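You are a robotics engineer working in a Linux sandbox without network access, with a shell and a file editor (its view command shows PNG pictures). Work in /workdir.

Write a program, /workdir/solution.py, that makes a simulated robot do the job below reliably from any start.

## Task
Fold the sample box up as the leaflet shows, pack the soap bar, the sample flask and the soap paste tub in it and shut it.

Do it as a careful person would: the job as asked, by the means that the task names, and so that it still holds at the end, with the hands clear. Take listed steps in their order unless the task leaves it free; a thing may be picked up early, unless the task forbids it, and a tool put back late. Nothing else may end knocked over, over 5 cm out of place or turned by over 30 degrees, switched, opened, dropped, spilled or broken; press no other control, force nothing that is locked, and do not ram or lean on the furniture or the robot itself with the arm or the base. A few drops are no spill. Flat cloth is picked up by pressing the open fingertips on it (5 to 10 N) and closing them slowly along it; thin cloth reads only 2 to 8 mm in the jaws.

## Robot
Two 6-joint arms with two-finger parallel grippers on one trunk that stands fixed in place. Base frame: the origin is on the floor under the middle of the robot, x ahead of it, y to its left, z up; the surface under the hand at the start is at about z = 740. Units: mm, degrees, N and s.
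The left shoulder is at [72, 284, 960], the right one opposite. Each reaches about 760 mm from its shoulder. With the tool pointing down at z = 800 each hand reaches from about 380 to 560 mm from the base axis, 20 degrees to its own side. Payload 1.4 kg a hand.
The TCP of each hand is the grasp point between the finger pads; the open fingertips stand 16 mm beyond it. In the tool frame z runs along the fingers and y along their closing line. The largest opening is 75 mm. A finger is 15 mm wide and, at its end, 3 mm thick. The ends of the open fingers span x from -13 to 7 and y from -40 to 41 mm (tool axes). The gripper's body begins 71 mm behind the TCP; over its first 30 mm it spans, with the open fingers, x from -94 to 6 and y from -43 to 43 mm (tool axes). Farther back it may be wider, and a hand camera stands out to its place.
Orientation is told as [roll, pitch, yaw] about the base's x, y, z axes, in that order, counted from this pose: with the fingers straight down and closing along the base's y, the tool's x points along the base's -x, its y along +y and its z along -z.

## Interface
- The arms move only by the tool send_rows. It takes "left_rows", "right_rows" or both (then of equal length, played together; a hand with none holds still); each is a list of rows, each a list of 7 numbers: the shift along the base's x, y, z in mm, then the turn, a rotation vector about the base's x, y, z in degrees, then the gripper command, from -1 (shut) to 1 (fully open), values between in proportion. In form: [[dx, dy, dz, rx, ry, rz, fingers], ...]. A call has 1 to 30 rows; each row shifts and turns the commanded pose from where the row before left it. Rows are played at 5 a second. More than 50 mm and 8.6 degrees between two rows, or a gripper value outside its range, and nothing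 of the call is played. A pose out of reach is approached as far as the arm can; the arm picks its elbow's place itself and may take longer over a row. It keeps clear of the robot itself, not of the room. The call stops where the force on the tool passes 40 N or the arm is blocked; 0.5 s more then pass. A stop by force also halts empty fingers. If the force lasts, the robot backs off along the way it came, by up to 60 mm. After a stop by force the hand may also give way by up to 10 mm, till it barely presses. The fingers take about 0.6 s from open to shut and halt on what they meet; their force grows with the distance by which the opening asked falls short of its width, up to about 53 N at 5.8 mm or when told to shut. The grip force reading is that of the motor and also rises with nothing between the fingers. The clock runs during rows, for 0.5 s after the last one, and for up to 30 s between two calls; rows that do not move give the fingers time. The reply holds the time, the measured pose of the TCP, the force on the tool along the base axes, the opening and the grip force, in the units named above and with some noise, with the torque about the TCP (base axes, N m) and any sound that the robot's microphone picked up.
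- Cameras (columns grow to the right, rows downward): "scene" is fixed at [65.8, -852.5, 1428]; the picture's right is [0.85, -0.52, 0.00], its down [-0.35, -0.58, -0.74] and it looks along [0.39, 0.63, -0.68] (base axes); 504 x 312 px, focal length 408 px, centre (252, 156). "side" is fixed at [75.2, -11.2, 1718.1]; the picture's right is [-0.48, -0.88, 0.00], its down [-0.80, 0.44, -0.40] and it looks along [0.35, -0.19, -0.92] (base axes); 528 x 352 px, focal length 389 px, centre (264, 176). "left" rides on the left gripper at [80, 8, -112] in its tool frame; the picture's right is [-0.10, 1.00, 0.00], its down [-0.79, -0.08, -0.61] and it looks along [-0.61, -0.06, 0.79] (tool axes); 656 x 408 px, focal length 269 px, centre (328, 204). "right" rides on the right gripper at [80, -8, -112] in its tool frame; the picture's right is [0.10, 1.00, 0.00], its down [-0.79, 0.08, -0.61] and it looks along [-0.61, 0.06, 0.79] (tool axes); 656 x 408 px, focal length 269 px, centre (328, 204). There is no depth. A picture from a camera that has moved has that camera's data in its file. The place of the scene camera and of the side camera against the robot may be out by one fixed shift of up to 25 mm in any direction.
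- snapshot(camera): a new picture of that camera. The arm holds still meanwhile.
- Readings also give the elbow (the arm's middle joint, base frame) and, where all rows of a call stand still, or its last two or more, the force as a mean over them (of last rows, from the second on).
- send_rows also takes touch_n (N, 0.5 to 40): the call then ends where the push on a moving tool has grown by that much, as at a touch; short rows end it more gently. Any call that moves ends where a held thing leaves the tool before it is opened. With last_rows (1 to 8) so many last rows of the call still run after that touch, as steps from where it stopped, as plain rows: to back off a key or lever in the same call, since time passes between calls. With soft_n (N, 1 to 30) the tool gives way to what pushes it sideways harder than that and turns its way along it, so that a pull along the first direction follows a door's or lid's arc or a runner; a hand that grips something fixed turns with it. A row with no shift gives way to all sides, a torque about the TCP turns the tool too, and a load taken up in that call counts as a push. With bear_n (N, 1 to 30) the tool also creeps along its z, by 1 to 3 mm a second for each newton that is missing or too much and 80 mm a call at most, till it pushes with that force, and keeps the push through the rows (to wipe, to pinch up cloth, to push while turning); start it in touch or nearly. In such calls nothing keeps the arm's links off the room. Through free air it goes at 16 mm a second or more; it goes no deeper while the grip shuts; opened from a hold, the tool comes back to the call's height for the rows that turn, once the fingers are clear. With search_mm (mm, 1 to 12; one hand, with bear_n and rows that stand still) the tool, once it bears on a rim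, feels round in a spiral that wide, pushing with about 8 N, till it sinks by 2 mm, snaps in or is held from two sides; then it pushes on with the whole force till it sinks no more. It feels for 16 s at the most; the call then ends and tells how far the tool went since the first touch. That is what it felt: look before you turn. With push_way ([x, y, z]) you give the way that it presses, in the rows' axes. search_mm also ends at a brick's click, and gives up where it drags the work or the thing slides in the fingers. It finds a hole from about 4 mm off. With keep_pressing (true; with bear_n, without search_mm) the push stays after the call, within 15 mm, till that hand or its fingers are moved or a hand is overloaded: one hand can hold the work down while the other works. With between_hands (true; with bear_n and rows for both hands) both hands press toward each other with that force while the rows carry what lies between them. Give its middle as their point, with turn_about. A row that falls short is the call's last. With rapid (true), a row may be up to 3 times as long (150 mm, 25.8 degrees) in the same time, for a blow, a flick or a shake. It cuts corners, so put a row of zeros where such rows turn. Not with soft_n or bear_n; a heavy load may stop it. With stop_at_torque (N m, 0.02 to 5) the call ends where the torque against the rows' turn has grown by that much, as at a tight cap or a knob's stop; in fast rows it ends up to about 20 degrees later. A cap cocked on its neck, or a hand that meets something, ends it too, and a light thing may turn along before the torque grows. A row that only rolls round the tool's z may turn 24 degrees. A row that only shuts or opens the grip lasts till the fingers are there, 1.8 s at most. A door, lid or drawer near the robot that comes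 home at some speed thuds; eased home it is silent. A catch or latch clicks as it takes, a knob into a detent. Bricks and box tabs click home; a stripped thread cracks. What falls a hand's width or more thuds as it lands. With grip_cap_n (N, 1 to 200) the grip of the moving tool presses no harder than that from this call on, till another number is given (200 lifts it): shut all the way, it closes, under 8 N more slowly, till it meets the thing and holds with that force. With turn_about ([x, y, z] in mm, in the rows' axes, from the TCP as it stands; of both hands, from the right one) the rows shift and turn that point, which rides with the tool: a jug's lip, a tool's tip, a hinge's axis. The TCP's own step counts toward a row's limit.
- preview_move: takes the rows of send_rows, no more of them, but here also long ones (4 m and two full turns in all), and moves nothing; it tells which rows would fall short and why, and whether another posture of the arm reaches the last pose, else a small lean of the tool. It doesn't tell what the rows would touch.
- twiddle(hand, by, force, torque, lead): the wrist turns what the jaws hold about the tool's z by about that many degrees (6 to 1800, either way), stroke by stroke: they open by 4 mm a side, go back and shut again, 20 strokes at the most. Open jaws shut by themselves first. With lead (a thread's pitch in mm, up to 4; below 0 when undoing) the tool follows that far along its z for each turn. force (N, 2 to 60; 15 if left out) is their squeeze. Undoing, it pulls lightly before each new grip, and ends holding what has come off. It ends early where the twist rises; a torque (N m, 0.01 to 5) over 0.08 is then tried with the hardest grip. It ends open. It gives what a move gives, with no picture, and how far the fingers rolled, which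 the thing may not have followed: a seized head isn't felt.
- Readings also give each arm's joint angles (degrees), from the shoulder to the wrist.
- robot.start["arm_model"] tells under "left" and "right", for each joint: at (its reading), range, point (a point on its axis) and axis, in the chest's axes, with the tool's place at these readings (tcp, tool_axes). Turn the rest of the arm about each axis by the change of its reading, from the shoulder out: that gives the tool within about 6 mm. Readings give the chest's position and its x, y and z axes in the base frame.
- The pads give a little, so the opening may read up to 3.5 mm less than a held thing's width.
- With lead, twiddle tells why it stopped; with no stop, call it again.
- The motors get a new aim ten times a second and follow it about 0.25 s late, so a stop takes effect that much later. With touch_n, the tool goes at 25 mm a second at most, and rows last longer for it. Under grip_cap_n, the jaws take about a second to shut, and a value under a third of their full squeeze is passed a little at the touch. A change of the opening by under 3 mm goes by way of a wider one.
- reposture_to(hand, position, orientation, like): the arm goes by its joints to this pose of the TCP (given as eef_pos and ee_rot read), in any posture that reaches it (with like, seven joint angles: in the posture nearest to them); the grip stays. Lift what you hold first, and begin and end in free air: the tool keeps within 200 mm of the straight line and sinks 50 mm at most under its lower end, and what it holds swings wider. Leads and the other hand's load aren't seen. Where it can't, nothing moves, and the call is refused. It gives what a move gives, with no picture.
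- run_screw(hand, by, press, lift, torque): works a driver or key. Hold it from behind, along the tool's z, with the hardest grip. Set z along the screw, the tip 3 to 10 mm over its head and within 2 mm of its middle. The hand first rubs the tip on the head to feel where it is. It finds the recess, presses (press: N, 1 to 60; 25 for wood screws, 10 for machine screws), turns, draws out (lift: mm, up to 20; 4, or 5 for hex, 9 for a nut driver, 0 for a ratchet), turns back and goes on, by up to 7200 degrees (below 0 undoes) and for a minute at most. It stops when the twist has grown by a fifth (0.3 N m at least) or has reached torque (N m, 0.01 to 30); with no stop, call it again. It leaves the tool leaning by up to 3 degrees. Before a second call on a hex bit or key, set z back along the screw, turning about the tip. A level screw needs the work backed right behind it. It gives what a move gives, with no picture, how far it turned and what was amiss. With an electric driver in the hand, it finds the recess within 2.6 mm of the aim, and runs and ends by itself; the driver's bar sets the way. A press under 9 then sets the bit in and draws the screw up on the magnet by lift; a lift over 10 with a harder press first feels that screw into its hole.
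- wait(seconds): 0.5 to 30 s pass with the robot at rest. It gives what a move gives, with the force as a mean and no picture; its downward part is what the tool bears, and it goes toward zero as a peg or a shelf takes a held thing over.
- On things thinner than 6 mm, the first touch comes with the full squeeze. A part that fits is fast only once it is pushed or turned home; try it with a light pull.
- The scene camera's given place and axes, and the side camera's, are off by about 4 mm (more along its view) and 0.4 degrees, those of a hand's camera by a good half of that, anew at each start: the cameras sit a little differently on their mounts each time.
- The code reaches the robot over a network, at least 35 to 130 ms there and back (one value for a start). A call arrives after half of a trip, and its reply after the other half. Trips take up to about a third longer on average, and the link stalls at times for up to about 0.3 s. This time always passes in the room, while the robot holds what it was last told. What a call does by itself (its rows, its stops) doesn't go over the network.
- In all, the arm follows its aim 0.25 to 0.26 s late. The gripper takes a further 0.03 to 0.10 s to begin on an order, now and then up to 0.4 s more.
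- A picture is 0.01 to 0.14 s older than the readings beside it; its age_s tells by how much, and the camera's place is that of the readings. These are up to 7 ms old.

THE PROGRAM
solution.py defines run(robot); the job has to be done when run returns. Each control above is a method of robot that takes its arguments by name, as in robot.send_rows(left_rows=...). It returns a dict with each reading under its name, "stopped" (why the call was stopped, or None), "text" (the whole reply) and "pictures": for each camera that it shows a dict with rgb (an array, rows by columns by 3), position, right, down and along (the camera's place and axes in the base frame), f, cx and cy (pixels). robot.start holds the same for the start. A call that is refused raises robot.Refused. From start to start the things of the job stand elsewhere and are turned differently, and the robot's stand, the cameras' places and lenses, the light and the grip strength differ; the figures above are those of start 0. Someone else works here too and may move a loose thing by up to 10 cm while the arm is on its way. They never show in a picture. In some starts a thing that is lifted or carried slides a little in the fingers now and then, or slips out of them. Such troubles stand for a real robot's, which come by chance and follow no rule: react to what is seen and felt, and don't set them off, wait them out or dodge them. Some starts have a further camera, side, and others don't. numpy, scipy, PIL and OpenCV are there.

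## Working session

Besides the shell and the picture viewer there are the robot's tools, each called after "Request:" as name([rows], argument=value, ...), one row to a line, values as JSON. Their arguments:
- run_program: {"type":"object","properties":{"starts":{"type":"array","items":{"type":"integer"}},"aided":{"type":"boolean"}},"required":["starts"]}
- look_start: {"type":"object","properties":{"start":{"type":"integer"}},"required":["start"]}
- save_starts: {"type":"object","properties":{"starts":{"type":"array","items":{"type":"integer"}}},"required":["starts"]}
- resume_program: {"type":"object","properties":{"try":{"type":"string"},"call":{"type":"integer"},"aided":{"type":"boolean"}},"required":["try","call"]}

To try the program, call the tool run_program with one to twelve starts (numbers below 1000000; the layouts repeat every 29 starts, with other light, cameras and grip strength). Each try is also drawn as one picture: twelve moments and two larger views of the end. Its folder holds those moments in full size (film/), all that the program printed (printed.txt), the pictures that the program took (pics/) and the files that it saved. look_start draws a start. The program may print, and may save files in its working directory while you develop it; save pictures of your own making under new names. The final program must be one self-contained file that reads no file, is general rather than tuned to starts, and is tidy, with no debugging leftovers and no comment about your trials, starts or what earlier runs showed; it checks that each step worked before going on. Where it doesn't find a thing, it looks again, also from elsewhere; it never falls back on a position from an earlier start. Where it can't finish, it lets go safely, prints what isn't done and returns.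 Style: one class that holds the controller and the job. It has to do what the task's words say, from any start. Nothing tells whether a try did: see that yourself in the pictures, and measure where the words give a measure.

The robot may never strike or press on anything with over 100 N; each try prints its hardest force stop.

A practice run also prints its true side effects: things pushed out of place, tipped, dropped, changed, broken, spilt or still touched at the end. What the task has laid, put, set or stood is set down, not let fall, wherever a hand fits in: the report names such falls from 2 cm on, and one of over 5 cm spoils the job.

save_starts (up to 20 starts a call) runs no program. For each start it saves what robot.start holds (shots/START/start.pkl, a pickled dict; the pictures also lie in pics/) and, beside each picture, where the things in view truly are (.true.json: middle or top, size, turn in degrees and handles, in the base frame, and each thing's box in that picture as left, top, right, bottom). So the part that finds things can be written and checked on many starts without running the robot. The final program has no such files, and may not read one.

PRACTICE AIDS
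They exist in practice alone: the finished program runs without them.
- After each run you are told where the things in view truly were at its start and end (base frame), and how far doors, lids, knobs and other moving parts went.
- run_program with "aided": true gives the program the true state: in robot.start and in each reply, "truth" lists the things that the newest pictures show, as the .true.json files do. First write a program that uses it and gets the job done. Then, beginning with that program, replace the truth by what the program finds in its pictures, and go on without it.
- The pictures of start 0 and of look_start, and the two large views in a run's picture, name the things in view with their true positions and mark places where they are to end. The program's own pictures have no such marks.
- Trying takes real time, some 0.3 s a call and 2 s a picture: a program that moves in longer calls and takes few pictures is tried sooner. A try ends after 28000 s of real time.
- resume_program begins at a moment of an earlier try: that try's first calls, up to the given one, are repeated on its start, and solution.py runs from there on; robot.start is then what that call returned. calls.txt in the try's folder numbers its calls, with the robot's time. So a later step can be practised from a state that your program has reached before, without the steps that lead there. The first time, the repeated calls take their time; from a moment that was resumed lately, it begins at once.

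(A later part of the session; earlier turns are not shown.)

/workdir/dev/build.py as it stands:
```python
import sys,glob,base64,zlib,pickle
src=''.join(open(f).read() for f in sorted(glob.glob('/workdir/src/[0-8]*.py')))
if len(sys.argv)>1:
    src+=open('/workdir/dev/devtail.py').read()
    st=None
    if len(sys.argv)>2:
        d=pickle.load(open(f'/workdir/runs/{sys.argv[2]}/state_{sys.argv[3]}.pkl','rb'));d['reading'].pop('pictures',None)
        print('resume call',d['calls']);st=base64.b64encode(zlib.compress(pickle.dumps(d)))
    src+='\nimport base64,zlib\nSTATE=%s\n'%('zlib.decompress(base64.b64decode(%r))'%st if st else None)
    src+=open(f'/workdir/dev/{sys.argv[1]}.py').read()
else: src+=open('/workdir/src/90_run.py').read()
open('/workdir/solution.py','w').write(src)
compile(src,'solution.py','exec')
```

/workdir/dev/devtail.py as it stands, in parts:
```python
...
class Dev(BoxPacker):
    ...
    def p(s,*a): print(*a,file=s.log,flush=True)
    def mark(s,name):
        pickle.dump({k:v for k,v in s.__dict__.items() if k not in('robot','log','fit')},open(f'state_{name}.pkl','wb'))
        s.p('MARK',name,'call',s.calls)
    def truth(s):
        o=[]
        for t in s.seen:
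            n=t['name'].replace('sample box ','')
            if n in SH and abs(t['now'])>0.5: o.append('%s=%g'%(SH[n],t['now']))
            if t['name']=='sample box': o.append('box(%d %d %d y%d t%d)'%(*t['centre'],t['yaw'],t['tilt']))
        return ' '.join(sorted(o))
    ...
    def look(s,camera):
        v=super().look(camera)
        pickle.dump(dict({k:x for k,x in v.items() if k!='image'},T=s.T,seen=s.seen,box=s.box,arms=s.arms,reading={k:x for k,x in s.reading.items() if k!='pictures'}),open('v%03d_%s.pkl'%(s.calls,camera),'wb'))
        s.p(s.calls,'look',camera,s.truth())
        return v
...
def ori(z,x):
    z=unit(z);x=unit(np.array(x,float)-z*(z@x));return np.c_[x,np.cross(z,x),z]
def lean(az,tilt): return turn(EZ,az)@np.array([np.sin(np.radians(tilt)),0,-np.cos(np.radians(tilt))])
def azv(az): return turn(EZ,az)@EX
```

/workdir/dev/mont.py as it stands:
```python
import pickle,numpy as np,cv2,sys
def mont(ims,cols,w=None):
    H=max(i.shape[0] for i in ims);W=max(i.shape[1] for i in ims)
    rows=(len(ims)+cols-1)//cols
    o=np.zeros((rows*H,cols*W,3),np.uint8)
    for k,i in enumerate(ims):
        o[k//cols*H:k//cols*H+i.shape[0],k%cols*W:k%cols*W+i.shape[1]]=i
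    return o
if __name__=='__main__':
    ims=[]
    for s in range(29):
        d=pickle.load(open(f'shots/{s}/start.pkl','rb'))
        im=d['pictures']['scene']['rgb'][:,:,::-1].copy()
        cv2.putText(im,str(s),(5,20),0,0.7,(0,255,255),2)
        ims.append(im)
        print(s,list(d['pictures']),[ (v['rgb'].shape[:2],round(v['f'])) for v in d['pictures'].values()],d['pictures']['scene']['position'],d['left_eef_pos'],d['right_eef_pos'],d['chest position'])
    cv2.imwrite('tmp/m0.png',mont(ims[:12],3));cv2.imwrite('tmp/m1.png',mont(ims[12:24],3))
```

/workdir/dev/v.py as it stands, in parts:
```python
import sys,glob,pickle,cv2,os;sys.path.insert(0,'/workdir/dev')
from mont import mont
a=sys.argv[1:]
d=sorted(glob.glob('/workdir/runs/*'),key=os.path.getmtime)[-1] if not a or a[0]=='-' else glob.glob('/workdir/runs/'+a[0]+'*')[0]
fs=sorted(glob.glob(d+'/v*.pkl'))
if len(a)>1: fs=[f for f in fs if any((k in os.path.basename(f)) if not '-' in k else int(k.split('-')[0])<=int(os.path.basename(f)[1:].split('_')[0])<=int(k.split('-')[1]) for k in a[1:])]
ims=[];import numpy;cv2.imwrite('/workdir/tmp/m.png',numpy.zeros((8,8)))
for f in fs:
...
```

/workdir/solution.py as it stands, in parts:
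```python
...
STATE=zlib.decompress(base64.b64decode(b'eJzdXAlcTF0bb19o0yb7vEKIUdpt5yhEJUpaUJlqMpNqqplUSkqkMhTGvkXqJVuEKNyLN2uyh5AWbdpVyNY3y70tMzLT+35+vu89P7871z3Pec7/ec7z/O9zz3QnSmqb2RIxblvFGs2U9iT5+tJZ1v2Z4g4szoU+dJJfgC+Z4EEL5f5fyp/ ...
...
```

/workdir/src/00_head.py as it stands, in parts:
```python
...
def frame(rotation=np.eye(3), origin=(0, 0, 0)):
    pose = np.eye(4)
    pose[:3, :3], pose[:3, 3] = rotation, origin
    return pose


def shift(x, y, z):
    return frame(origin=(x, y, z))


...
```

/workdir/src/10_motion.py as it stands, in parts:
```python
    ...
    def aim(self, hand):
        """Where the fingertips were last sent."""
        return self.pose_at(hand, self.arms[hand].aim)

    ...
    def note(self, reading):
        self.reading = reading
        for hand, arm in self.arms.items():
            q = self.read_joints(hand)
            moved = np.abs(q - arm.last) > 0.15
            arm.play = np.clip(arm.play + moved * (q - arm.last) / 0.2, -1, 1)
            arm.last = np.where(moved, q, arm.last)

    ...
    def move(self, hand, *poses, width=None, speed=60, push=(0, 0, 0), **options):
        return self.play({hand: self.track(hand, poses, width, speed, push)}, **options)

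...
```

View /workdir/tmp/m.png

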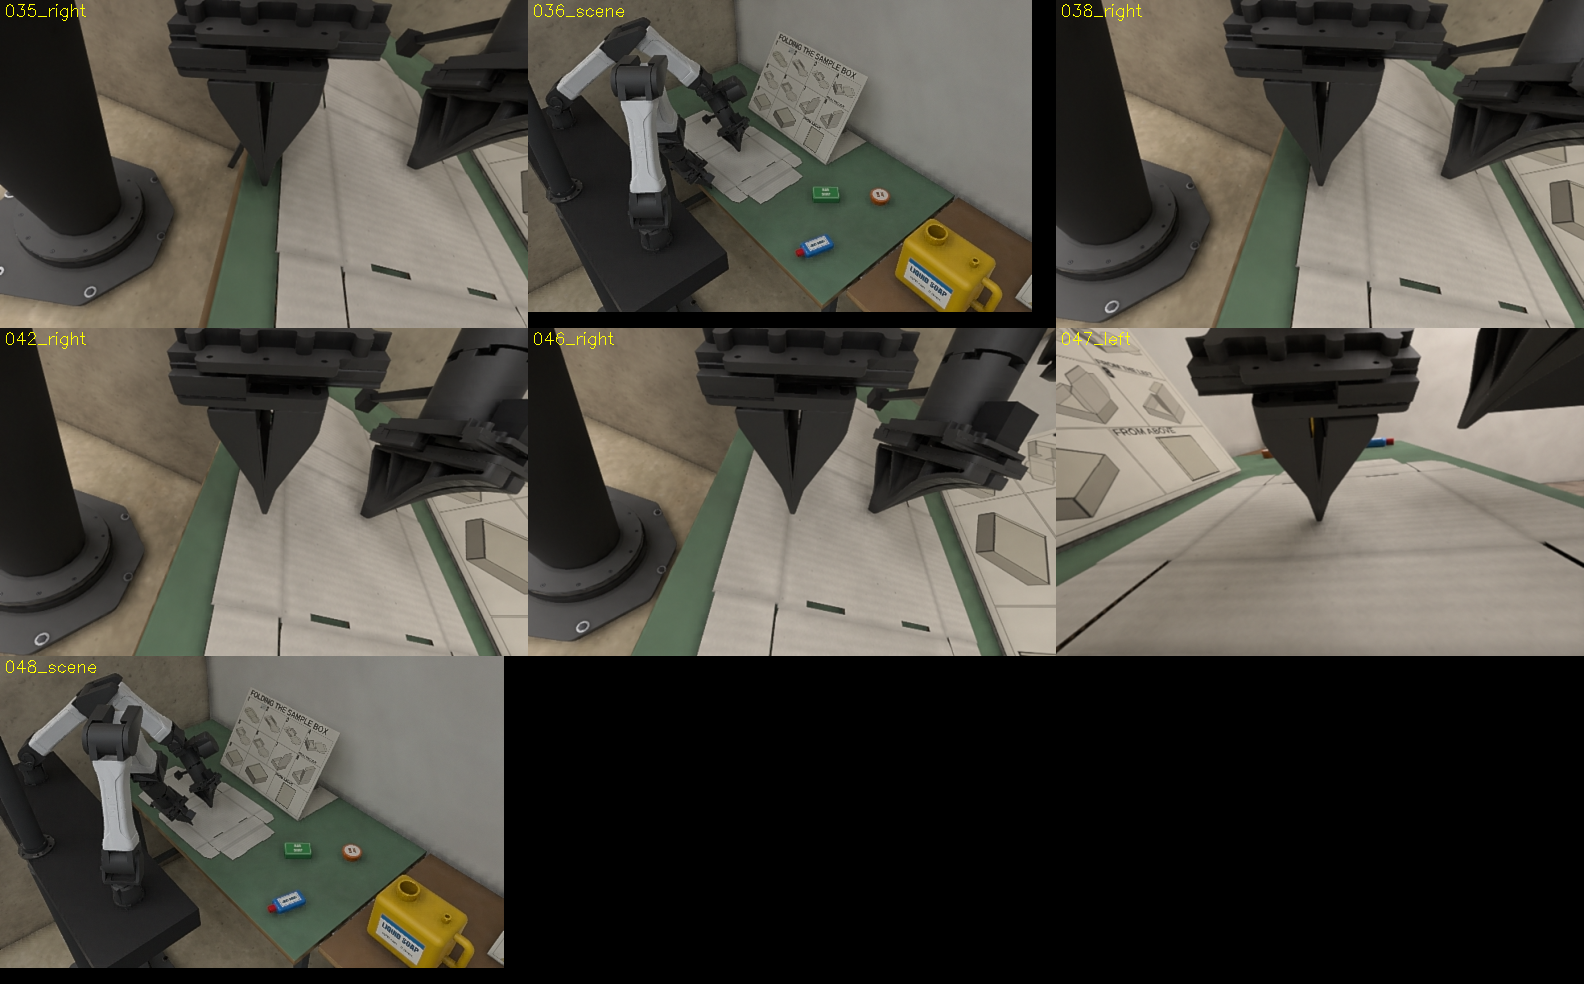

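View /workdir/start0/pics/000_scene.png

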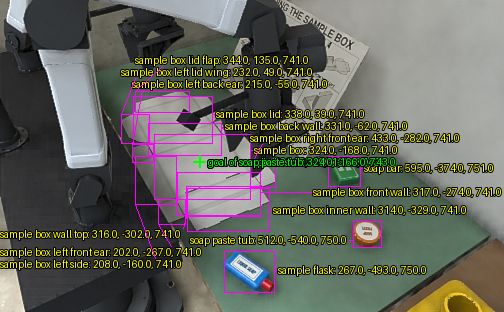

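```bash
cd /workdir && cat > dev/e7.py <<'EOF'
def run(robot):
    c=Dev(robot,STATE)
    P=lambda p,R:c.box@frame(R,p);W=lambda f:c.box[:3,:3]@np.array(f,float)
    V=-45
    for tilt,down,side in ((10,3,3),(10,5,6),(25,6,6)):
        c.p('--- tilt',tilt,down,side)
        RR=ori(lean(0,tilt),azv(-90))
        c.move('right',P((-150,V,20),RR))
        c.move('right',P((-147,V,6),RR),speed=20)
        c.move('right',P((-147,V,0),RR),push=(0,0,-down),speed=20)
        c.look('right')
        c.move('right',P((-143,V,0),RR),push=W((side/2,0,-down)),speed=10)
        c.move('right',P((-143,V,0),RR),push=W((side,0,-down)),speed=10)
        c.move('right',P((-143,V,0),RR),push=W((side,0,-down/2)),speed=10)
        c.move('right',P((-143,V,0),RR),push=W((side,0,0)),speed=10)
        c.look('right')
        def arc(a,r): return P((-91.5-r*np.cos(np.radians(a)),V,r*np.sin(np.radians(a))),RR)
        for a in (3,6,10,15): c.move('right',arc(a,51.5),speed=10,push=W([side,0,0]))
        c.look('right')
        c.move('right',P((-155,V,20),RR))
EOF
python3 dev/build.py e7 011_start5 a
```

```text
resume call 34
```

Request:
resume_program(try="011_start5", call=34, aided=true)

```text
start 5: the program ran to its end; ended at 97 s after 45 calls; force stops 1, the hardest at 40 N; side effects: sample box is still touched; picture: runs/012_start5/film.png
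truly, at the start (base frame, mm): sample box middle [457.0, -90.0, 741.0], turned 2.0 degrees; soap bar middle [541.0, -378.0, 751.0], turned -41.0 degrees; sample box inside top [457.0, -88.0, 743.0], turned 2.0 degrees; sample flask middle [384.0, -492.0, 750.0], turned 165.0 degrees; soap paste tub middle [654.0, -486.0, 750.0], turned -129.0 degrees; sample box left back ear middle [337.0, 11.0, 741.0], turned to 0.0 degrees (shut 90.0, open 0.0); sample box left side middle [341.0, -95.0, 741.0], turned to 0.0 degrees (shut 90.0, open 0.0); sample box left lid wing middle [343.0, 116.0, 741.0], turned to 0.0 degrees (shut 90.0, open 0.0); sample box left front ear middle [345.0, -202.0, 741.0], turned to -0.0 degrees (shut 90.0, open 0.0); sample box back wall middle [453.0, 16.0, 741.0], turned to -0.0 degrees (shut 90.0, open 0.0); sample box lid middle [449.0, 117.0, 741.0], turned to 0.0 degrees (shut 90.0, open 0.0); sample box inner wall middle [463.0, -252.0, 741.0], turned to 0.0 degrees (shut 90.0, open 0.0); sample box wall top middle [462.0, -224.0, 741.0], turned to -0.0 degrees (shut 90.0, open 0.0); sample box front wall middle [461.0, -196.0, 741.0], turned to -0.0 degrees (shut 90.0, open 0.0); sample box lid flap middle [445.0, 213.0, 741.0], turned to 0.0 degrees (shut 90.0, open 0.0); sample box right back ear middle [569.0, 20.0, 741.0], turned to 0.0 degrees (shut 90.0, open 0.0)
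truly, at the end (base frame, mm): sample box middle [463.0, -90.0, 741.0], turned 4.0 degrees; soap bar middle [541.0, -378.0, 751.0], turned -41.0 degrees; sample box inside top [463.0, -88.0, 743.0], turned 4.0 degrees; sample flask middle [384.0, -492.0, 750.0], turned 165.0 degrees; soap paste tub middle [654.0, -486.0, 750.0], turned -129.0 degrees; sample box back wall middle [456.0, 16.0, 742.0], turned to 0.0 degrees (shut 90.0, open 0.0); sample box left side middle [348.0, -98.0, 742.0], turned to 1.3 degrees (shut 90.0, open 0.0); sample box left front ear middle [356.0, -206.0, 742.0], turned to -0.0 degrees (shut 90.0, open 0.0); sample box right side middle [579.0, -81.0, 742.0], turned to 0.1 degrees (shut 90.0, open 0.0); sample box right back ear middle [571.0, 24.0, 742.0], turned to 0.0 degrees (shut 90.0, open 0.0); sample box left back ear middle [340.0, 7.0, 742.0], turned to 0.0 degrees (shut 90.0, open 0.0); sample box front wall middle [471.0, -196.0, 742.0], turned to 0.0 degrees (shut 90.0, open 0.0); sample box lid middle [448.0, 117.0, 742.0], turned to -0.0 degrees (shut 90.0, open 0.0); sample box wall top middle [473.0, -224.0, 742.0], turned to -0.0 degrees (shut 90.0, open 0.0); sample box right front ear middle [587.0, -188.0, 742.0], turned to -0.0 degrees (shut 90.0, open 0.0); sample box right lid wing middle [553.0, 128.0, 742.0], turned to 0.0 degrees (shut 90.0, open 0.0)
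truly, parts that move: sample box left back ear turns from 90 (shut) to 0 (open) degrees: 0 at the start, 0 to 0 on the way, 0 at the end; sample box left side turns from 90 (shut) to 0 (open) degrees: 0 at the start, 0 to 1.3 on the way, 1.3 at the end; sample box left lid wing turns from 90 (shut) to 0 (open) degrees: 0 at the start, 0 to 0 on the way, 0 at the end; sample box left front ear turns from 90 (shut) to 0 (open) degrees: -0 at the start, -0 to -0 on the way, -0 at the end; sample box back wall turns from 90 (shut) to 0 (open) degrees: -0 at the start, -0 to 0.1 on the way, 0 at the end; sample box lid turns from 90 (shut) to 0 (open) degrees: 0 at the start, -0.1 to 0 on the way, -0 at the end; sample box inner wall turns from 90 (shut) to 0 (open) degrees: 0 at the start, 0 to 0 on the way, -0 at the end; sample box wall top turns from 90 (shut) to 0 (open) degrees: -0 at the start, -0 to -0 on the way, -0 at the end
```

```bash
cd /workdir && dev/l | sed 's/box(457 -90 741 y2 t0)//'
```

```text
/workdir/runs/012_start5
--- tilt 10 3 3
35 61.3 R aim[-150  -45   20] e[10.1  3.4  2.9] F[-1  1 -2] w0  
36 62.8 R aim[-147  -45    6] e[ 1.2  0.3 -0.8] F[-3 -1  1] w0  
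37 63.8 R aim[-147  -45    0] e[-0.3  0.6 -0.8] F[-1  1  7] w0  
38 look right 
39 65.0 R aim[-143  -45    0] e[-3.3  0.5 -0.6] F[-7  0  6] w0  
40 65.7 R aim[-143  -45    0] e[-3.   0.7 -0.6] F[-7 -1  6] w0  
41 66.8 R aim[-143  -45    0] e[ 3.4  3.1 -0.5] F[-4 -1  4] w0  
42 67.5 R aim[-143  -45    0] e[ 3.5  3.2 -0.5] F[-4 -2  2] w0  
43 look right 
44 68.5 R aim[-143  -45    3] e[8.1 5.1 2. ] F[ 0  0 -2] w0  Ls=0.7 box(458 -90 741 y3 t0)
45 69.5 R aim[-143  -45    5] e[16.5  9.9  3.8] F[ 1  1 -2] w0  Ls=0.7 box(458 -90 741 y3 t0)
46 70.5 R aim[-142  -45    9] e[19.5 11.5  4.6] F[ 0  0 -3] w0  Ls=0.7 box(458 -90 741 y3 t0)
47 71.6 R aim[-141  -45   13] e[20.9 12.6  5.4] F[ 0  0 -4] w0  Ls=0.7 box(458 -90 741 y3 t0)
48 look right Ls=0.7 box(458 -90 741 y3 t0)
49 72.7 R aim[-155  -45   20] e[-0.4 -1.6 -0.4] F[ 3  2 -2] w0  Ls=0.7 box(458 -90 741 y3 t0)
--- tilt 10 5 6
50 73.5 R aim[-150  -45   20] e[ 0.3 -0.8  0.1] F[-3 -1  0] w0  Ls=0.7 box(458 -90 741 y3 t0)
51 74.8 R aim[-147  -45    6] e[ 0.9 -0.4 -0.8] F[-3 -1  1] w0  Ls=0.7 box(458 -90 741 y3 t0)
52 75.8 R aim[-147  -45    0] e[-1.2 -1.1 -0.7] F[-2  0 12] w0  Ls=0.7 box(458 -90 741 y3 t0)
53 look right Ls=0.7 box(458 -90 741 y3 t0)
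54 77.0 R aim[-143  -45    0] e[-4.  -0.9 -0.4] F[-7 -2  9] w0  Ls=0.7 box(458 -90 741 y3 t0)
55 77.8 R aim[-143  -45    0] e[ 2.5  1.2 -0.5] F[-8  0 12] w0  Ls=0.7 box(458 -90 741 y3 t0)
56 78.5 R aim[-143  -45    0] e[ 5.2  1.7 -0.5] F[-7 -2  5] w0  Ls=0.7 box(458 -90 741 y3 t0)
57 79.3 R aim[-143  -45    0] e[ 5.2  2.2 -0.3] F[-7 -1  2] w0  Ls=0.8 box(458 -90 741 y3 t0)
58 look right Ls=1 box(459 -90 741 y3 t0)
59 80.3 R aim[-143  -45    3] e[28.4 12.3 10.4] F[ 0  0 -3] w0  Ls=1.3 box(463 -90 741 y4 t0)
60 81.2 R aim[-143  -45    5] e[39.4 17.4 13.7] F[ 0  2 -2] w0  Ls=1.3 box(463 -90 741 y4 t0)
61 82.2 R aim[-142  -45    9] e[41.9 19.2 14. ] F[ 0  0 -3] w0  Ls=1.3 box(463 -90 741 y4 t0)
62 83.3 R aim[-141  -45   13] e[41.5 19.  13.7] F[-2 -1 -2] w0  Ls=1.3 box(463 -90 741 y4 t0)
63 look right Ls=1.3 box(463 -90 741 y4 t0)
64 84.4 R aim[-155  -45   20] e[ 2.8 -3.   1.1] F[ 3  1 -1] w0  Ls=1.3 box(463 -90 741 y4 t0)
--- tilt 25 6 6
65 85.5 R aim[-150  -45   20] e[-6.  -3.4 -0.9] F[ 2  2 -2] w0  Ls=1.3 box(463 -90 741 y4 t0)
66 86.9 R aim[-147  -45    6] e[-2.3 -2.7 -2. ] F[-1  1  2] w0  Ls=1.3 box(463 -90 741 y4 t0)
67 88.0 R aim[-147  -45    0] e[-4.2 -4.4 -0.2] F[-4  1 14] w0  Ls=1.3 box(463 -90 741 y4 t0)
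68 look right Ls=1.3 box(463 -90 741 y4 t0)
69 89.2 R aim[-143  -45    0] e[-8.2 -3.9 -0.3] F[-11  -2  14] w0  Ls=1.3 box(463 -90 741 y4 t0)
70 90.0 R aim[-143  -45    0] e[-7.4 -3.5 -0.1] F[-13  -1  15] w0  Ls=1.3 box(463 -90 741 y4 t0)
71 90.8 R aim[-138  -42    2] e[0. 0. 0.] F[2 0 0] w0 stopped in row 1 (right hand): the force on the tool passed its limit at 40 N (the readings are from after the stop); the commanded pose is now the measured one stops so far: 1, the hardest at 40 N stopped in row 1 (right hand): the force on the tool passed its limit at 40 N (the readings are from after the stop); the commanded pose is now the measured one Ls=1.3 box(463 -90 741 y4 t0)
72 91.9 R aim[-143  -45    0] e[12.7  6.1  5.2] F[ 0  1 -2] w0  stops so far: 1, the hardest at 40 N Ls=1.3 box(463 -90 741 y4 t0)
73 look right Ls=1.3 box(463 -90 741 y4 t0)
74 92.9 R aim[-143  -45    3] e[16.7 10.8 11. ] F[ 0  2 -2] w0  stops so far: 1, the hardest at 40 N Ls=1.3 box(463 -90 741 y4 t0)
75 93.9 R aim[-143  -45    5] e[17.3 11.  10.6] F[ 1  0 -2] w0  stops so far: 1, the hardest at 40 N Ls=1.3 box(463 -90 741 y4 t0)
76 94.8 R aim[-142  -45    9] e[20.9 13.8 13.1] F[-1  1 -2] w0  stops so far: 1, the hardest at 40 N Ls=1.3 box(463 -90 741 y4 t0)
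77 96.0 R aim[-141  -45   13] e[23.6 13.6 14.5] F[-1  0 -3] w0  stops so far: 1, the hardest at 40 N Ls=1.3 box(463 -90 741 y4 t0)
78 look right Ls=1.3 box(463 -90 741 y4 t0)
79 97.0 R aim[-155  -45   20] e[-6.8 -7.5 -0. ] F[ 3  2 -3] w0  stops so far: 1, the hardest at 40 N Ls=1.3 box(463 -90 741 y4 t0)
```

```bash
cd /workdir && cat > dev/z.py <<'EOF'
# zoomed crops: z.py run x0 y0 x1 y1 scale ids...   (coords in 180deg-rotated full-size picture)
import sys,glob,pickle,cv2,os;sys.path.insert(0,'/workdir/dev')
from mont import mont
a=sys.argv[1:]
d=sorted(glob.glob('/workdir/runs/*'),key=os.path.getmtime)[-1] if a[0]=='-' else glob.glob('/workdir/runs/'+a[0]+'*')[0]
x0,y0,x1,y1=map(int,a[1:5]);s=float(a[5]);ims=[]
for k in a[6:]:
  for f in glob.glob(d+'/v%03d_*.pkl'%int(k)):
    im=pickle.load(open(f,'rb'))['rgb'][:,:,::-1]
    if 'left' in f[-12:] or 'right' in f[-12:]: im=im[::-1,::-1]
    im=cv2.resize(im[y0:y1,x0:x1],None,fx=s,fy=s,interpolation=cv2.INTER_CUBIC)
    cv2.putText(im,os.path.basename(f)[1:-4],(4,16),0,.55,(0,255,255),1);ims.append(im)
cv2.imwrite('/workdir/tmp/m.png',mont(ims,min(len(ims),max(1,1500//ims[0].shape[1]))))
EOF
sed -i 's/numpy.zeros((8,8))/numpy.zeros((8,8),"uint8")/' dev/v.py; python3 dev/z.py - 280 180 380 270 4 38 43 53 58
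```

```text
(no output)
```

View /workdir/tmp/m.png

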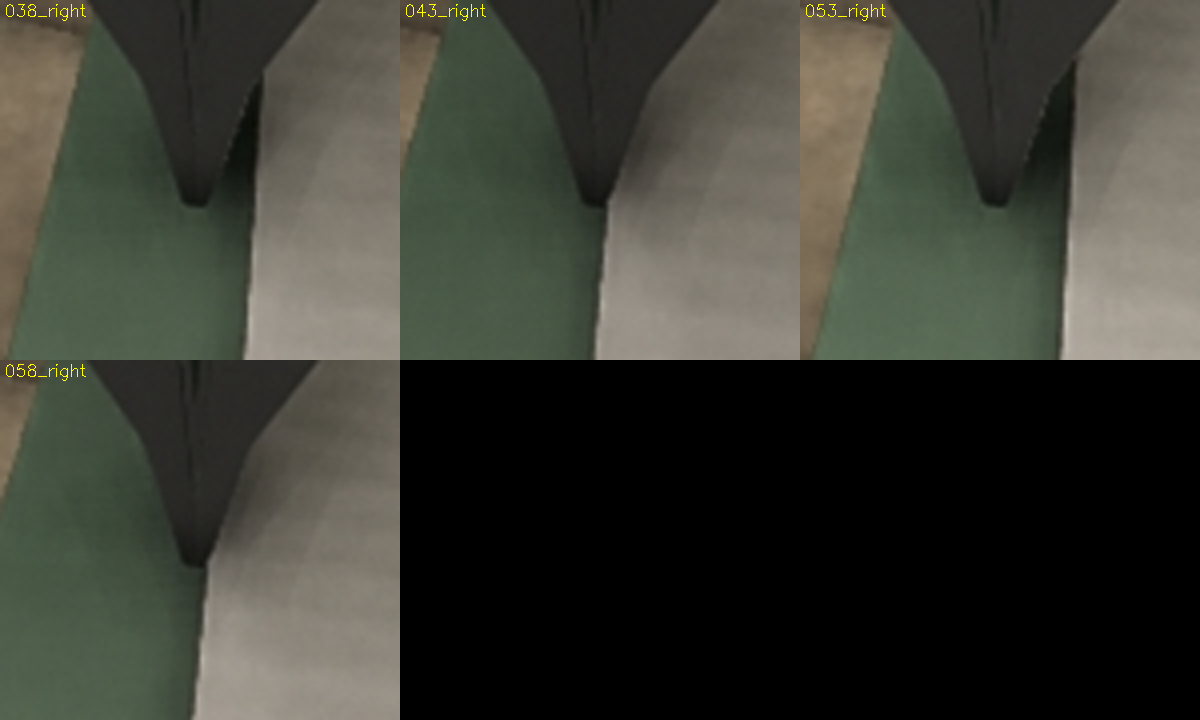

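```bash
cd /workdir && cat > dev/e7.py <<'EOF'
def run(robot):
    c=Dev(robot,STATE)
    P=lambda p,R:c.box@frame(R,p);W=lambda f:c.box[:3,:3]@np.array(f,float)
    c.move('left',c.aim('left'),push=(0,0,-22))
    V=-45
    for tilt,down,side,w in ((12,2,3,40),(12,2,6,40),(30,2,4,20),(50,2,3,20)):
        c.p('--- tilt',tilt,down,side)
        RR=ori(lean(0,tilt),azv(-90))
        s=np.sign(RR[0,1])
        Q=lambda p:P(p,RR)@shift(0,s*w/2,0)
        c.move('right',Q((-150,V,20)),width=w)
        c.move('right',Q((-146,V,6)),speed=20)
        h=2.5*np.sin(np.radians(tilt))
        c.move('right',Q((-144,V,h-.5)),push=(0,0,-down),speed=20)
        c.move('right',Q((-139,V,h-.5)),push=W((side/2,0,-down/2)),speed=10)
        c.move('right',Q((-139,V,h-.5)),push=W((side,0,-down/2)),speed=10)
        c.move('right',Q((-139,V,h-.5)),push=W((side,0,0)),speed=10)
        c.look('right')
        for z in (1,2,3,4,6,9): c.move('right',Q((-139,V,h+z)),speed=10,push=W([side,0,0]))
        c.move('right',Q((-155,V,20)))
EOF
python3 dev/build.py e7 011_start5 a
```

```text
resume call 34
```

Request:
resume_program(try="011_start5", call=34, aided=true)

```text
start 5: the program ran to its end; ended at 109 s after 57 calls; force stops 0; side effects: sample box is still touched; picture: runs/013_start5/film.png
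truly, at the start (base frame, mm): sample box middle [457.0, -90.0, 741.0], turned 2.0 degrees; soap bar middle [541.0, -378.0, 751.0], turned -41.0 degrees; sample box inside top [457.0, -88.0, 743.0], turned 2.0 degrees; sample flask middle [384.0, -492.0, 750.0], turned 165.0 degrees; soap paste tub middle [654.0, -486.0, 750.0], turned -129.0 degrees; sample box left back ear middle [337.0, 11.0, 741.0], turned to 0.0 degrees (shut 90.0, open 0.0); sample box left side middle [341.0, -95.0, 741.0], turned to 0.0 degrees (shut 90.0, open 0.0); sample box left lid wing middle [343.0, 116.0, 741.0], turned to 0.0 degrees (shut 90.0, open 0.0); sample box left front ear middle [345.0, -202.0, 741.0], turned to -0.0 degrees (shut 90.0, open 0.0); sample box back wall middle [453.0, 16.0, 741.0], turned to -0.0 degrees (shut 90.0, open 0.0); sample box lid middle [449.0, 117.0, 741.0], turned to 0.0 degrees (shut 90.0, open 0.0); sample box inner wall middle [463.0, -252.0, 741.0], turned to 0.0 degrees (shut 90.0, open 0.0); sample box wall top middle [462.0, -224.0, 741.0], turned to -0.0 degrees (shut 90.0, open 0.0); sample box front wall middle [461.0, -196.0, 741.0], turned to -0.0 degrees (shut 90.0, open 0.0); sample box lid flap middle [445.0, 213.0, 741.0], turned to 0.0 degrees (shut 90.0, open 0.0); sample box right back ear middle [569.0, 20.0, 741.0], turned to 0.0 degrees (shut 90.0, open 0.0)
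truly, at the end (base frame, mm): sample box middle [459.0, -90.0, 741.0], turned 3.0 degrees; soap bar middle [541.0, -378.0, 751.0], turned -41.0 degrees; sample box inside top [459.0, -88.0, 743.0], turned 3.0 degrees; sample flask middle [384.0, -492.0, 750.0], turned 165.0 degrees; soap paste tub middle [654.0, -486.0, 750.0], turned -129.0 degrees; sample box back wall middle [454.0, 16.0, 741.0], turned to 0.1 degrees (shut 90.0, open 0.0); sample box left side middle [343.0, -96.0, 741.0], turned to 0.0 degrees (shut 90.0, open 0.0); sample box left front ear middle [348.0, -203.0, 742.0], turned to -0.0 degrees (shut 90.0, open 0.0); sample box right side middle [575.0, -85.0, 742.0], turned to 0.1 degrees (shut 90.0, open 0.0); sample box right back ear middle [569.0, 21.0, 742.0], turned to 0.1 degrees (shut 90.0, open 0.0); sample box left back ear middle [338.0, 10.0, 742.0], turned to 0.1 degrees (shut 90.0, open 0.0); sample box front wall middle [464.0, -196.0, 741.0], turned to -0.0 degrees (shut 90.0, open 0.0); sample box lid middle [449.0, 117.0, 742.0], turned to -0.1 degrees (shut 90.0, open 0.0); sample box wall top middle [465.0, -224.0, 742.0], turned to -0.0 degrees (shut 90.0, open 0.0); sample box right front ear middle [580.0, -192.0, 742.0], turned to -0.0 degrees (shut 90.0, open 0.0); sample box right lid wing middle [554.0, 125.0, 742.0], turned to 0.0 degrees (shut 90.0, open 0.0)
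truly, parts that move: sample box left back ear turns from 90 (shut) to 0 (open) degrees: 0 at the start, 0 to 0.1 on the way, 0.1 at the end; sample box left side turns from 90 (shut) to 0 (open) degrees: 0 at the start, 0 to 7.5 on the way, 0 at the end; sample box left lid wing turns from 90 (shut) to 0 (open) degrees: 0 at the start, 0 to 0 on the way, 0 at the end; sample box left front ear turns from 90 (shut) to 0 (open) degrees: -0 at the start, -0 to -0 on the way, -0 at the end; sample box back wall turns from 90 (shut) to 0 (open) degrees: -0 at the start, -0 to 0.1 on the way, 0.1 at the end; sample box lid turns from 90 (shut) to 0 (open) degrees: 0 at the start, -0.1 to 0 on the way, -0.1 at the end; sample box inner wall turns from 90 (shut) to 0 (open) degrees: 0 at the start, 0 to 0 on the way, -0 at the end; sample box wall top turns from 90 (shut) to 0 (open) degrees: -0 at the start, -0 to -0 on the way, -0 at the end
```

```bash
cd /workdir && dev/l | sed 's/box(457 -90 741 y2 t0)//' | cut -c1-150
```

```text
/workdir/runs/013_start5
35 61.0 L aim[10 40  4] e[-0.6  1.  -0.4] F[ 0 -2 16] w0  
--- tilt 12 2 3
36 62.1 R aim[-130  -45   24] e[9.9 4.  2. ] F[-2 -2  1] w40  
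37 63.5 R aim[-126  -45   10] e[ 1.7  1.4 -0.9] F[-3 -1  2] w40  
38 64.4 R aim[-124  -45    4] e[-0.6  1.8 -0.7] F[-5 -2  6] w40  
39 65.7 R aim[-119  -45    4] e[-2.1  1.7 -0.6] F[-5 -2  4] w40  
40 66.5 R aim[-119  -45    4] e[ 0.9  3.3 -0.3] F[-5  0  2] w40  
41 67.2 R aim[-119  -45    4] e[ 1.1  3.4 -0.2] F[-4 -1  2] w40  
42 look right 
43 68.0 R aim[-119  -45    6] e[ 1.4  3.6 -1.5] F[-4  1 -2] w41  
44 68.8 R aim[-119  -45    7] e[ 1.1  3.3 -2.2] F[-3  1 -4] w41  Ls=1.7 
45 69.5 R aim[-119  -45    8] e[ 1.1  3.3 -2.8] F[-3  2 -3] w41  Ls=1.8 
46 70.3 R aim[-119  -45    9] e[ 3.9  3.7 -0.4] F[-2  1 -3] w40  Ls=1.3 
47 71.2 R aim[-119  -45   11] e[18.   9.9  5.7] F[ 1  0 -4] w40  Ls=1.3 
48 72.2 R aim[-119  -45   14] e[19.3 10.7  5.1] F[ 0  0 -2] w40  Ls=1.3 
49 73.1 R aim[-135  -45   24] e[ 0.8  0.7 -1.3] F[ 3  2 -2] w40  Ls=1.3 
--- tilt 12 2 6
50 73.9 R aim[-130  -45   24] e[ 1.5  1.  -0.6] F[-3 -1  1] w40  Ls=1.3 
51 75.3 R aim[-126  -45   10] e[ 1.7  0.9 -1.8] F[-3 -2  2] w40  Ls=1.3 
52 76.2 R aim[-124  -45    4] e[-0.8  0.1 -0.7] F[-3 -2  6] w40  Ls=1.3 
53 77.5 R aim[-119  -45    4] e[1.6 2.3 0.1] F[-6 -2  3] w40  Ls=1 
54 78.2 R aim[-119  -45    4] e[ 2.2  2.8 -0.1] F[-9 -2  4] w40  Ls=1 
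55 79.0 R aim[-119  -45    4] e[ 2.5  2.8 -0. ] F[-8 -1  3] w40  Ls=1 
56 look right Ls=1 
57 79.8 R aim[-119  -45    6] e[ 3.1  2.8 -1.3] F[-7 -1 -3] w40  Ls=1 box(458 -90 741 y2 t0)
58 80.5 R aim[-119  -45    7] e[ 3.6  2.8 -2. ] F[-5  0 -5] w40  Ls=1.2 box(458 -90 741 y2 t0)
59 81.3 R aim[-119  -45    8] e[ 3.4  2.4 -2.3] F[-5 -1 -4] w40  Ls=2.7 box(458 -90 741 y3 t0)
60 82.0 R aim[-119  -45    9] e[ 3.6  2.3 -2.9] F[-5  0 -4] w40  Ls=3.1 box(458 -90 741 y3 t0)
61 83.0 R aim[-119  -45   11] e[ 3.3  1.8 -3.7] F[-5  0 -4] w40  Ls=5.6 box(458 -90 741 y3 t0)
62 83.9 R aim[-119  -45   14] e[ 3.6  1.4 -4.8] F[-5  0 -4] w40  Ls=7.5 box(458 -90 741 y3 t0)
63 84.9 R aim[-135  -45   24] e[ 2.2  2.1 -0.9] F[ 3  1 -1] w40  box(458 -90 741 y3 t0)
--- tilt 30 2 4
64 86.0 R aim[-141  -45   25] e[-5.7 -2.1 -2.8] F[ 3  2 -1] w20  box(458 -90 741 y3 t0)
65 87.4 R aim[-137  -45   11] e[-2.3 -2.2 -3.6] F[-2 -1  3] w20  box(458 -90 741 y3 t0)
66 88.4 R aim[-135  -45    6] e[-4.3 -2.5 -0.7] F[-7 -3 12] w20  box(458 -90 741 y3 t0)
67 89.5 R aim[-130  -45    6] e[ 2.5  0.9 -0.2] F[-4 -2  4] w20  box(459 -90 741 y3 t0)
68 90.3 R aim[-130  -45    6] e[ 3.   1.3 -0.1] F[-6 -1  3] w20  box(459 -90 741 y3 t0)
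69 91.0 R aim[-130  -45    6] e[3.1 1.6 0.1] F[-6 -2  3] w20  box(459 -90 741 y3 t0)
70 look right box(459 -90 741 y3 t0)
71 91.8 R aim[-130  -45    7] e[ 3.2  1.6 -0. ] F[-2  1 -3] w20  box(459 -90 741 y3 t0)
72 92.6 R aim[-130  -45    8] e[17.5 12.2  9.2] F[-1  0 -3] w20  box(459 -90 741 y3 t0)
73 93.3 R aim[-130  -45    9] e[19.  13.2 10.7] F[-2  0 -3] w20  box(459 -90 741 y3 t0)
74 94.1 R aim[-130  -45   10] e[19.1 13.3 10. ] F[ 0  0 -3] w20  box(459 -90 741 y3 t0)
75 94.9 R aim[-130  -45   12] e[19.8 14.2  9.8] F[ 0  0 -3] w20  box(459 -90 741 y3 t0)
76 95.8 R aim[-130  -45   15] e[20.9 14.8 10.4] F[-1  0 -3] w20  box(459 -90 741 y3 t0)
77 96.8 R aim[-146  -45   25] e[0.2 1.5 0.5] F[ 2  1 -3] w20  box(459 -90 741 y3 t0)
--- tilt 50 2 3
78 98.2 R aim[-144  -45   28] e[-5.5 -3.1 -6.9] F[0 0 1] w20  box(459 -90 741 y3 t0)
79 99.5 R aim[-140  -45   14] e[ 1.9  3.4 -0.2] F[-1 -1  3] w20  box(459 -90 741 y3 t0)
80 100.3 R aim[-137  -41   13] e[0. 0. 0.] F[-1 -1  4] w20  right hand out of reach, approached as far as the arm can: row 1 (row 1: the arm would mee
81 101.0 R aim[-137  -41   13] e[0. 0. 0.] F[-2  0  4] w20  right hand out of reach, approached as far as the arm can: row 1 (row 1: the arm would mee
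82 101.8 R aim[-137  -41   13] e[0. 0. 0.] F[-2  0  4] w20  right hand out of reach, approached as far as the arm can: row 1 (row 1: the arm would mee
83 103.1 R aim[-133  -45    9] e[8.3 2.7 2.9] F[-1  1  4] w20  the right wrist leant on something, up to 5 N box(459 -90 741 y3 t0)
84 look right box(459 -90 741 y3 t0)
85 104.0 R aim[-133  -45   11] e[8.8 2.1 2.3] F[ 1  0 -4] w20  box(459 -90 741 y3 t0)
86 104.7 R aim[-133  -45   12] e[9.2 2.3 3. ] F[-1  1 -3] w20  box(459 -90 741 y3 t0)
87 105.5 R aim[-133  -45   13] e[9.2 2.1 1.9] F[ 0  0 -4] w20  box(459 -90 741 y3 t0)
88 106.2 R aim[-133  -45   14] e[8.8 1.9 2.2] F[ 1  1 -4] w20  box(459 -90 741 y3 t0)
89 107.2 R aim[-133  -45   16] e[8.9 2.1 2.2] F[ 1  0 -5] w20  box(459 -90 741 y3 t0)
90 108.1 R aim[-133  -45   19] e[10.2  3.4  3.3] F[ 0  1 -4] w20  box(459 -90 741 y3 t0)
91 109.1 R aim[-149  -45   28] e[ 3.5  3.6 -2.6] F[ 1  0 -4] w20  box(459 -90 741 y3 t0)
```

```bash
cd /workdir && cat > dev/e7.py <<'EOF'
def run(robot):
    c=Dev(robot,STATE)
    P=lambda p,R:c.box@frame(R,p);W=lambda f:c.box[:3,:3]@np.array(f,float)
    c.move('left',c.aim('left'),push=(0,0,-22))
    V=-45
    tilt,down,side,w=5,2,6,75
    RR=ori(lean(0,tilt),azv(-90))
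    s=np.sign(RR[0,1])
    Q=lambda p:P(p,RR)@shift(0,s*w/2,0)
    c.move('right',P((-140,V,20),RR))
    c.move('right',Q((-150,V,20)),width=w)
    c.move('right',Q((-146,V,6)),speed=20)
    c.move('right',Q((-144,V,0)),push=(0,0,-down),speed=20)
    c.move('right',Q((-139,V,0)),push=W((side/2,0,-down/2)),speed=10)
    c.move('right',Q((-139,V,0)),push=W((side,0,-down/2)),speed=10)
    c.look('right')
    def arc(a,r): return (-91.5-r*np.cos(np.radians(a)),V,r*np.sin(np.radians(a)))
    for a in (3,6,10,15,20,25,30,35,40):
        f=side*min(1,(45-a)/20)
        c.move('right',Q(arc(a,48)),speed=10,push=W([f*np.cos(np.radians(a)),0,-f*np.sin(np.radians(a))+1.5]))
    c.look('right')
    c.mark('b')
    def rel():
        c.move('right',shift(-25,0,0)@c.aim('right'))
        c.move('right',P((-170,V,25),RR))
        for i in (1,5): c.note(c.robot.wait(seconds=i));c.p(c.truth())
    c.move('right',Q((-112,V,25)),speed=20)
    c.move('right',Q((-150,V,25)),speed=20)
    for i in (1,5): c.note(c.robot.wait(seconds=i));c.p(c.truth())
    for u in (-104,-96,-88):
        c.move('right',Q((u,V,30)),speed=20)
    c.move('right',Q((-150,V,30)),speed=40)
    for i in (1,5): c.note(c.robot.wait(seconds=i));c.p(c.truth())
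    for u in (-88,-80,-70):
        c.move('right',Q((u,V,30)),speed=20)
    c.move('right',Q((-140,V,30)),speed=40)
    for i in (1,5): c.note(c.robot.wait(seconds=i));c.p(c.truth())
    c.move('right',Q((-70,V,30)),speed=20)
    for i in (1,10): c.note(c.robot.wait(seconds=i));c.p(c.truth())
    c.move('right',Q((-140,V,30)),speed=40)
    for i in (1,5): c.note(c.robot.wait(seconds=i));c.p(c.truth())
    c.move('right',Q((-70,V,30)),Q((-60,V,20)),speed=20)
    c.look('right')
    c.move('right',Q((-70,V,30)),Q((-125,V,30)),speed=40)
    for i in (1,5,30,30): c.note(c.robot.wait(seconds=i));c.p(c.truth())
    c.look('right');c.look('scene')
    c.mark('c')
EOF
python3 dev/build.py e7 011_start5 a
```

```text
resume call 34
```

Request:
resume_program(try="011_start5", call=34, aided=true)

```text
start 5: the program ran to its end; ended at 220 s after 49 calls; force stops 0; side effects: sample box is still touched; picture: runs/014_start5/film.png
truly, at the start (base frame, mm): sample box middle [457.0, -90.0, 741.0], turned 2.0 degrees; soap bar middle [541.0, -378.0, 751.0], turned -41.0 degrees; sample box inside top [457.0, -88.0, 743.0], turned 2.0 degrees; sample flask middle [384.0, -492.0, 750.0], turned 165.0 degrees; soap paste tub middle [654.0, -486.0, 750.0], turned -129.0 degrees; sample box left back ear middle [337.0, 11.0, 741.0], turned to 0.0 degrees (shut 90.0, open 0.0); sample box left side middle [341.0, -95.0, 741.0], turned to 0.0 degrees (shut 90.0, open 0.0); sample box left lid wing middle [343.0, 116.0, 741.0], turned to 0.0 degrees (shut 90.0, open 0.0); sample box left front ear middle [345.0, -202.0, 741.0], turned to -0.0 degrees (shut 90.0, open 0.0); sample box back wall middle [453.0, 16.0, 741.0], turned to -0.0 degrees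 (shut 90.0, open 0.0); sample box lid middle [449.0, 117.0, 741.0], turned to 0.0 degrees (shut 90.0, open 0.0); sample box inner wall middle [463.0, -252.0, 741.0], turned to 0.0 degrees (shut 90.0, open 0.0); sample box wall top middle [462.0, -224.0, 741.0], turned to -0.0 degrees (shut 90.0, open 0.0); sample box front wall middle [461.0, -196.0, 741.0], turned to -0.0 degrees (shut 90.0, open 0.0); sample box lid flap middle [445.0, 213.0, 741.0], turned to 0.0 degrees (shut 90.0, open 0.0); sample box right back ear middle [569.0, 20.0, 741.0], turned to 0.0 degrees (shut 90.0, open 0.0)
truly, at the end (base frame, mm): sample box middle [468.0, -85.0, 741.0], turned 3.0 degrees; soap bar middle [541.0, -378.0, 751.0], turned -41.0 degrees; sample box inside top [468.0, -84.0, 743.0], turned 3.0 degrees; sample flask middle [384.0, -492.0, 750.0], turned 165.0 degrees; soap paste tub middle [654.0, -486.0, 750.0], turned -129.0 degrees; sample box back wall middle [462.0, 21.0, 742.0], turned to 0.1 degrees (shut 90.0, open 0.0); sample box left side middle [352.0, -92.0, 742.0], turned to 1.0 degrees (shut 90.0, open 0.0); sample box left front ear middle [358.0, -199.0, 742.0], turned to -0.0 degrees (shut 90.0, open 0.0); sample box right side middle [584.0, -79.0, 742.0], turned to 0.1 degrees (shut 90.0, open 0.0); sample box right back ear middle [577.0, 27.0, 742.0], turned to 0.2 degrees (shut 90.0, open 0.0); sample box front wall middle [474.0, -192.0, 742.0], turned to 0.2 degrees (shut 90.0, open 0.0); sample box left back ear middle [346.0, 13.0, 742.0], turned to 0.0 degrees (shut 90.0, open 0.0); sample box wall top middle [475.0, -219.0, 742.0], turned to -0.0 degrees (shut 90.0, open 0.0); sample box lid middle [456.0, 122.0, 742.0], turned to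 -0.1 degrees (shut 90.0, open 0.0); sample box inner wall middle [477.0, -247.0, 742.0], turned to -0.0 degrees (shut 90.0, open 0.0); sample box right front ear middle [590.0, -186.0, 742.0], turned to -0.0 degrees (shut 90.0, open 0.0)
truly, parts that move: sample box left back ear turns from 90 (shut) to 0 (open) degrees: 0 at the start, 0 to 0 on the way, 0 at the end; sample box left side turns from 90 (shut) to 0 (open) degrees: 0 at the start, 0 to 2.8 on the way, 1 at the end; sample box left lid wing turns from 90 (shut) to 0 (open) degrees: 0 at the start, 0 to 0 on the way, 0 at the end; sample box left front ear turns from 90 (shut) to 0 (open) degrees: -0 at the start, -0 to -0 on the way, -0 at the end; sample box back wall turns from 90 (shut) to 0 (open) degrees: -0 at the start, -0 to 0.1 on the way, 0.1 at the end; sample box lid turns from 90 (shut) to 0 (open) degrees: 0 at the start, -0.1 to 0 on the way, -0.1 at the end; sample box inner wall turns from 90 (shut) to 0 (open) degrees: 0 at the start, 0 to 0 on the way, -0 at the end; sample box wall top turns from 90 (shut) to 0 (open) degrees: -0 at the start, -0 to -0 on the way, -0 at the end
```

```bash
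cd /workdir && dev/l | sed 's/box(457 -90 741 y2 t0)//' | cut -c1-150
```

```text
/workdir/runs/014_start5
35 60.9 L aim[10 40  4] e[-0.5  1.1 -0.4] F[ 0 -1 16] w0  
36 62.3 R aim[-140  -45   20] e[9.1 3.2 0.2] F[-2 -1  1] w0  
37 63.5 R aim[-113  -45   23] e[ 2.   0.8 -1.1] F[-3 -2  1] w75  
38 64.8 R aim[-109  -45    9] e[ 1.7  0.8 -0.5] F[-4 -2  2] w75  
39 65.8 R aim[-107  -45    3] e[ 0.6  2.5 -1. ] F[-4 -2  5] w75  
40 66.9 R aim[-102  -45    3] e[ 1.1  3.9 -0.6] F[-7 -1  2] w75  
41 67.7 R aim[-102  -45    3] e[ 2.   4.4 -0.8] F[-10  -1   2] w75  
42 look right 
43 68.7 R aim[-102  -45    6] e[ 4.   4.2 -1.5] F[-6 -1 -4] w75  Ls=1.2 box(458 -90 741 y3 t0)
44 69.7 R aim[-102  -45    8] e[ 3.8  3.8 -3.5] F[-6  0 -3] w75  Ls=2.8 box(458 -90 741 y3 t0)
45 70.6 R aim[-101  -45   12] e[24.7  7.2  5.2] F[-1  0 -3] w75  Ls=1.2 box(460 -90 741 y3 t0)
46 71.8 R aim[-101  -45   16] e[24.1  6.9  1.2] F[-2  0 -4] w74  Ls=1.2 box(460 -90 741 y3 t0)
47 72.9 R aim[-99 -45  20] e[23.1  6.4 -1. ] F[-3  0 -4] w75  Ls=1.2 box(460 -90 741 y3 t0)
48 74.1 R aim[-98 -45  24] e[20.9  5.3 -1.9] F[-2  1 -5] w75  Ls=1.2 box(460 -90 741 y3 t0)
49 75.2 R aim[-96 -45  27] e[17.9  4.2 -1.3] F[-1  1 -5] w75  Ls=1.2 box(460 -90 741 y3 t0)
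50 76.4 R aim[-93 -45  31] e[14.1  1.4 -2.1] F[-1 -1 -3] w75  Ls=1.2 box(460 -90 741 y3 t0)
51 77.5 R aim[-91 -45  34] e[ 8.1 -0.7 -1.8] F[-1  0 -4] w75  Ls=1.2 box(460 -90 741 y3 t0)
52 look right Ls=1.2 box(460 -90 741 y3 t0)
MARK b call 52
53 79.2 R aim[-75 -45  28] e[-8.4 -2.4 -2.8] F[-4 -2  1] w75  Ls=1.2 box(460 -90 741 y3 t0)
54 81.7 R aim[-113  -45   28] e[ 1.   0.9 -2.7] F[ 4  2 -2] w75  Ls=1.2 box(460 -90 741 y3 t0)
Ls=1.2 box(460 -90 741 y3 t0)
Ls=1.2 box(460 -90 741 y3 t0)
57 91.8 R aim[-67 -45  33] e[-19.   -3.7  -1. ] F[-9 -3  3] w75  Ls=1.2 box(460 -90 741 y3 t0)
58 92.8 R aim[-59 -45  33] e[-19.2  -5.9  -3.2] F[-5 -3  0] w75  Ls=1.2 box(460 -90 741 y3 t0)
59 93.7 R aim[-51 -45  33] e[-22.8  -6.1  -2.2] F[-11  -4   3] w74  Ls=1.2 box(460 -90 741 y3 t0)
60 95.9 R aim[-113  -45   33] e[ 0.4 -0.1 -2. ] F[ 3  2 -1] w75  Ls=1.2 box(460 -90 741 y3 t0)
Ls=1.2 box(460 -90 741 y3 t0)
Ls=1.1 box(460 -90 741 y3 t0)
63 106.7 R aim[-51 -45  33] e[-22.2  -6.4  -1.7] F[-10  -4   4] w75  Ls=1.1 box(460 -90 741 y3 t0)
64 107.9 R aim[-43 -45  33] e[-30.3  -7.4   0.4] F[-12  -5   5] w74  Ls=1.1 box(460 -90 741 y3 t0)
65 109.0 R aim[-33 -45  33] e[-39.6  -8.1   2.7] F[-15  -5   8] w74  Ls=1.1 box(460 -90 741 y3 t0)
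66 111.4 R aim[-103  -45   33] e[ 0.8  0.1 -3. ] F[ 3  1 -2] w75  Ls=1.1 box(460 -90 741 y3 t0)
Ls=1.1 box(460 -90 741 y3 t0)
Ls=1.1 box(460 -90 741 y3 t0)
69 122.7 R aim[-33 -45  33] e[-38.8  -8.    1.3] F[-15  -4   7] w74  Ls=1.1 box(460 -90 741 y3 t0)
Ls=1.1 box(460 -90 741 y3 t0)
Ls=1.1 box(461 -89 741 y3 t0)
72 137.1 R aim[-103  -45   33] e[ 0.9 -0.8 -3.6] F[ 4  2 -2] w75  Ls=1.1 box(461 -89 741 y3 t0)
Ls=1.1 box(461 -89 741 y3 t0)
Ls=1.1 box(461 -89 741 y3 t0)
75 149.1 R aim[-23 -45  23] e[-41.4  -4.1   9. ] F[-18  -6  12] w74  Ls=1.1 box(468 -85 741 y3 t0)
76 look right Ls=1.1 box(468 -85 741 y3 t0)
77 151.5 R aim[-88 -45  33] e[-0.1  0.4 -5.4] F[ 4  1 -1] w75  Ls=1.1 box(468 -85 741 y3 t0)
Ls=1.1 box(468 -85 741 y3 t0)
Ls=1.1 box(468 -85 741 y3 t0)
Ls=1 box(468 -85 741 y3 t0)
Ls=1 box(468 -85 741 y3 t0)
82 look right Ls=1 box(468 -85 741 y3 t0)
83 look scene Ls=1 box(468 -85 741 y3 t0)
MARK c call 83
```

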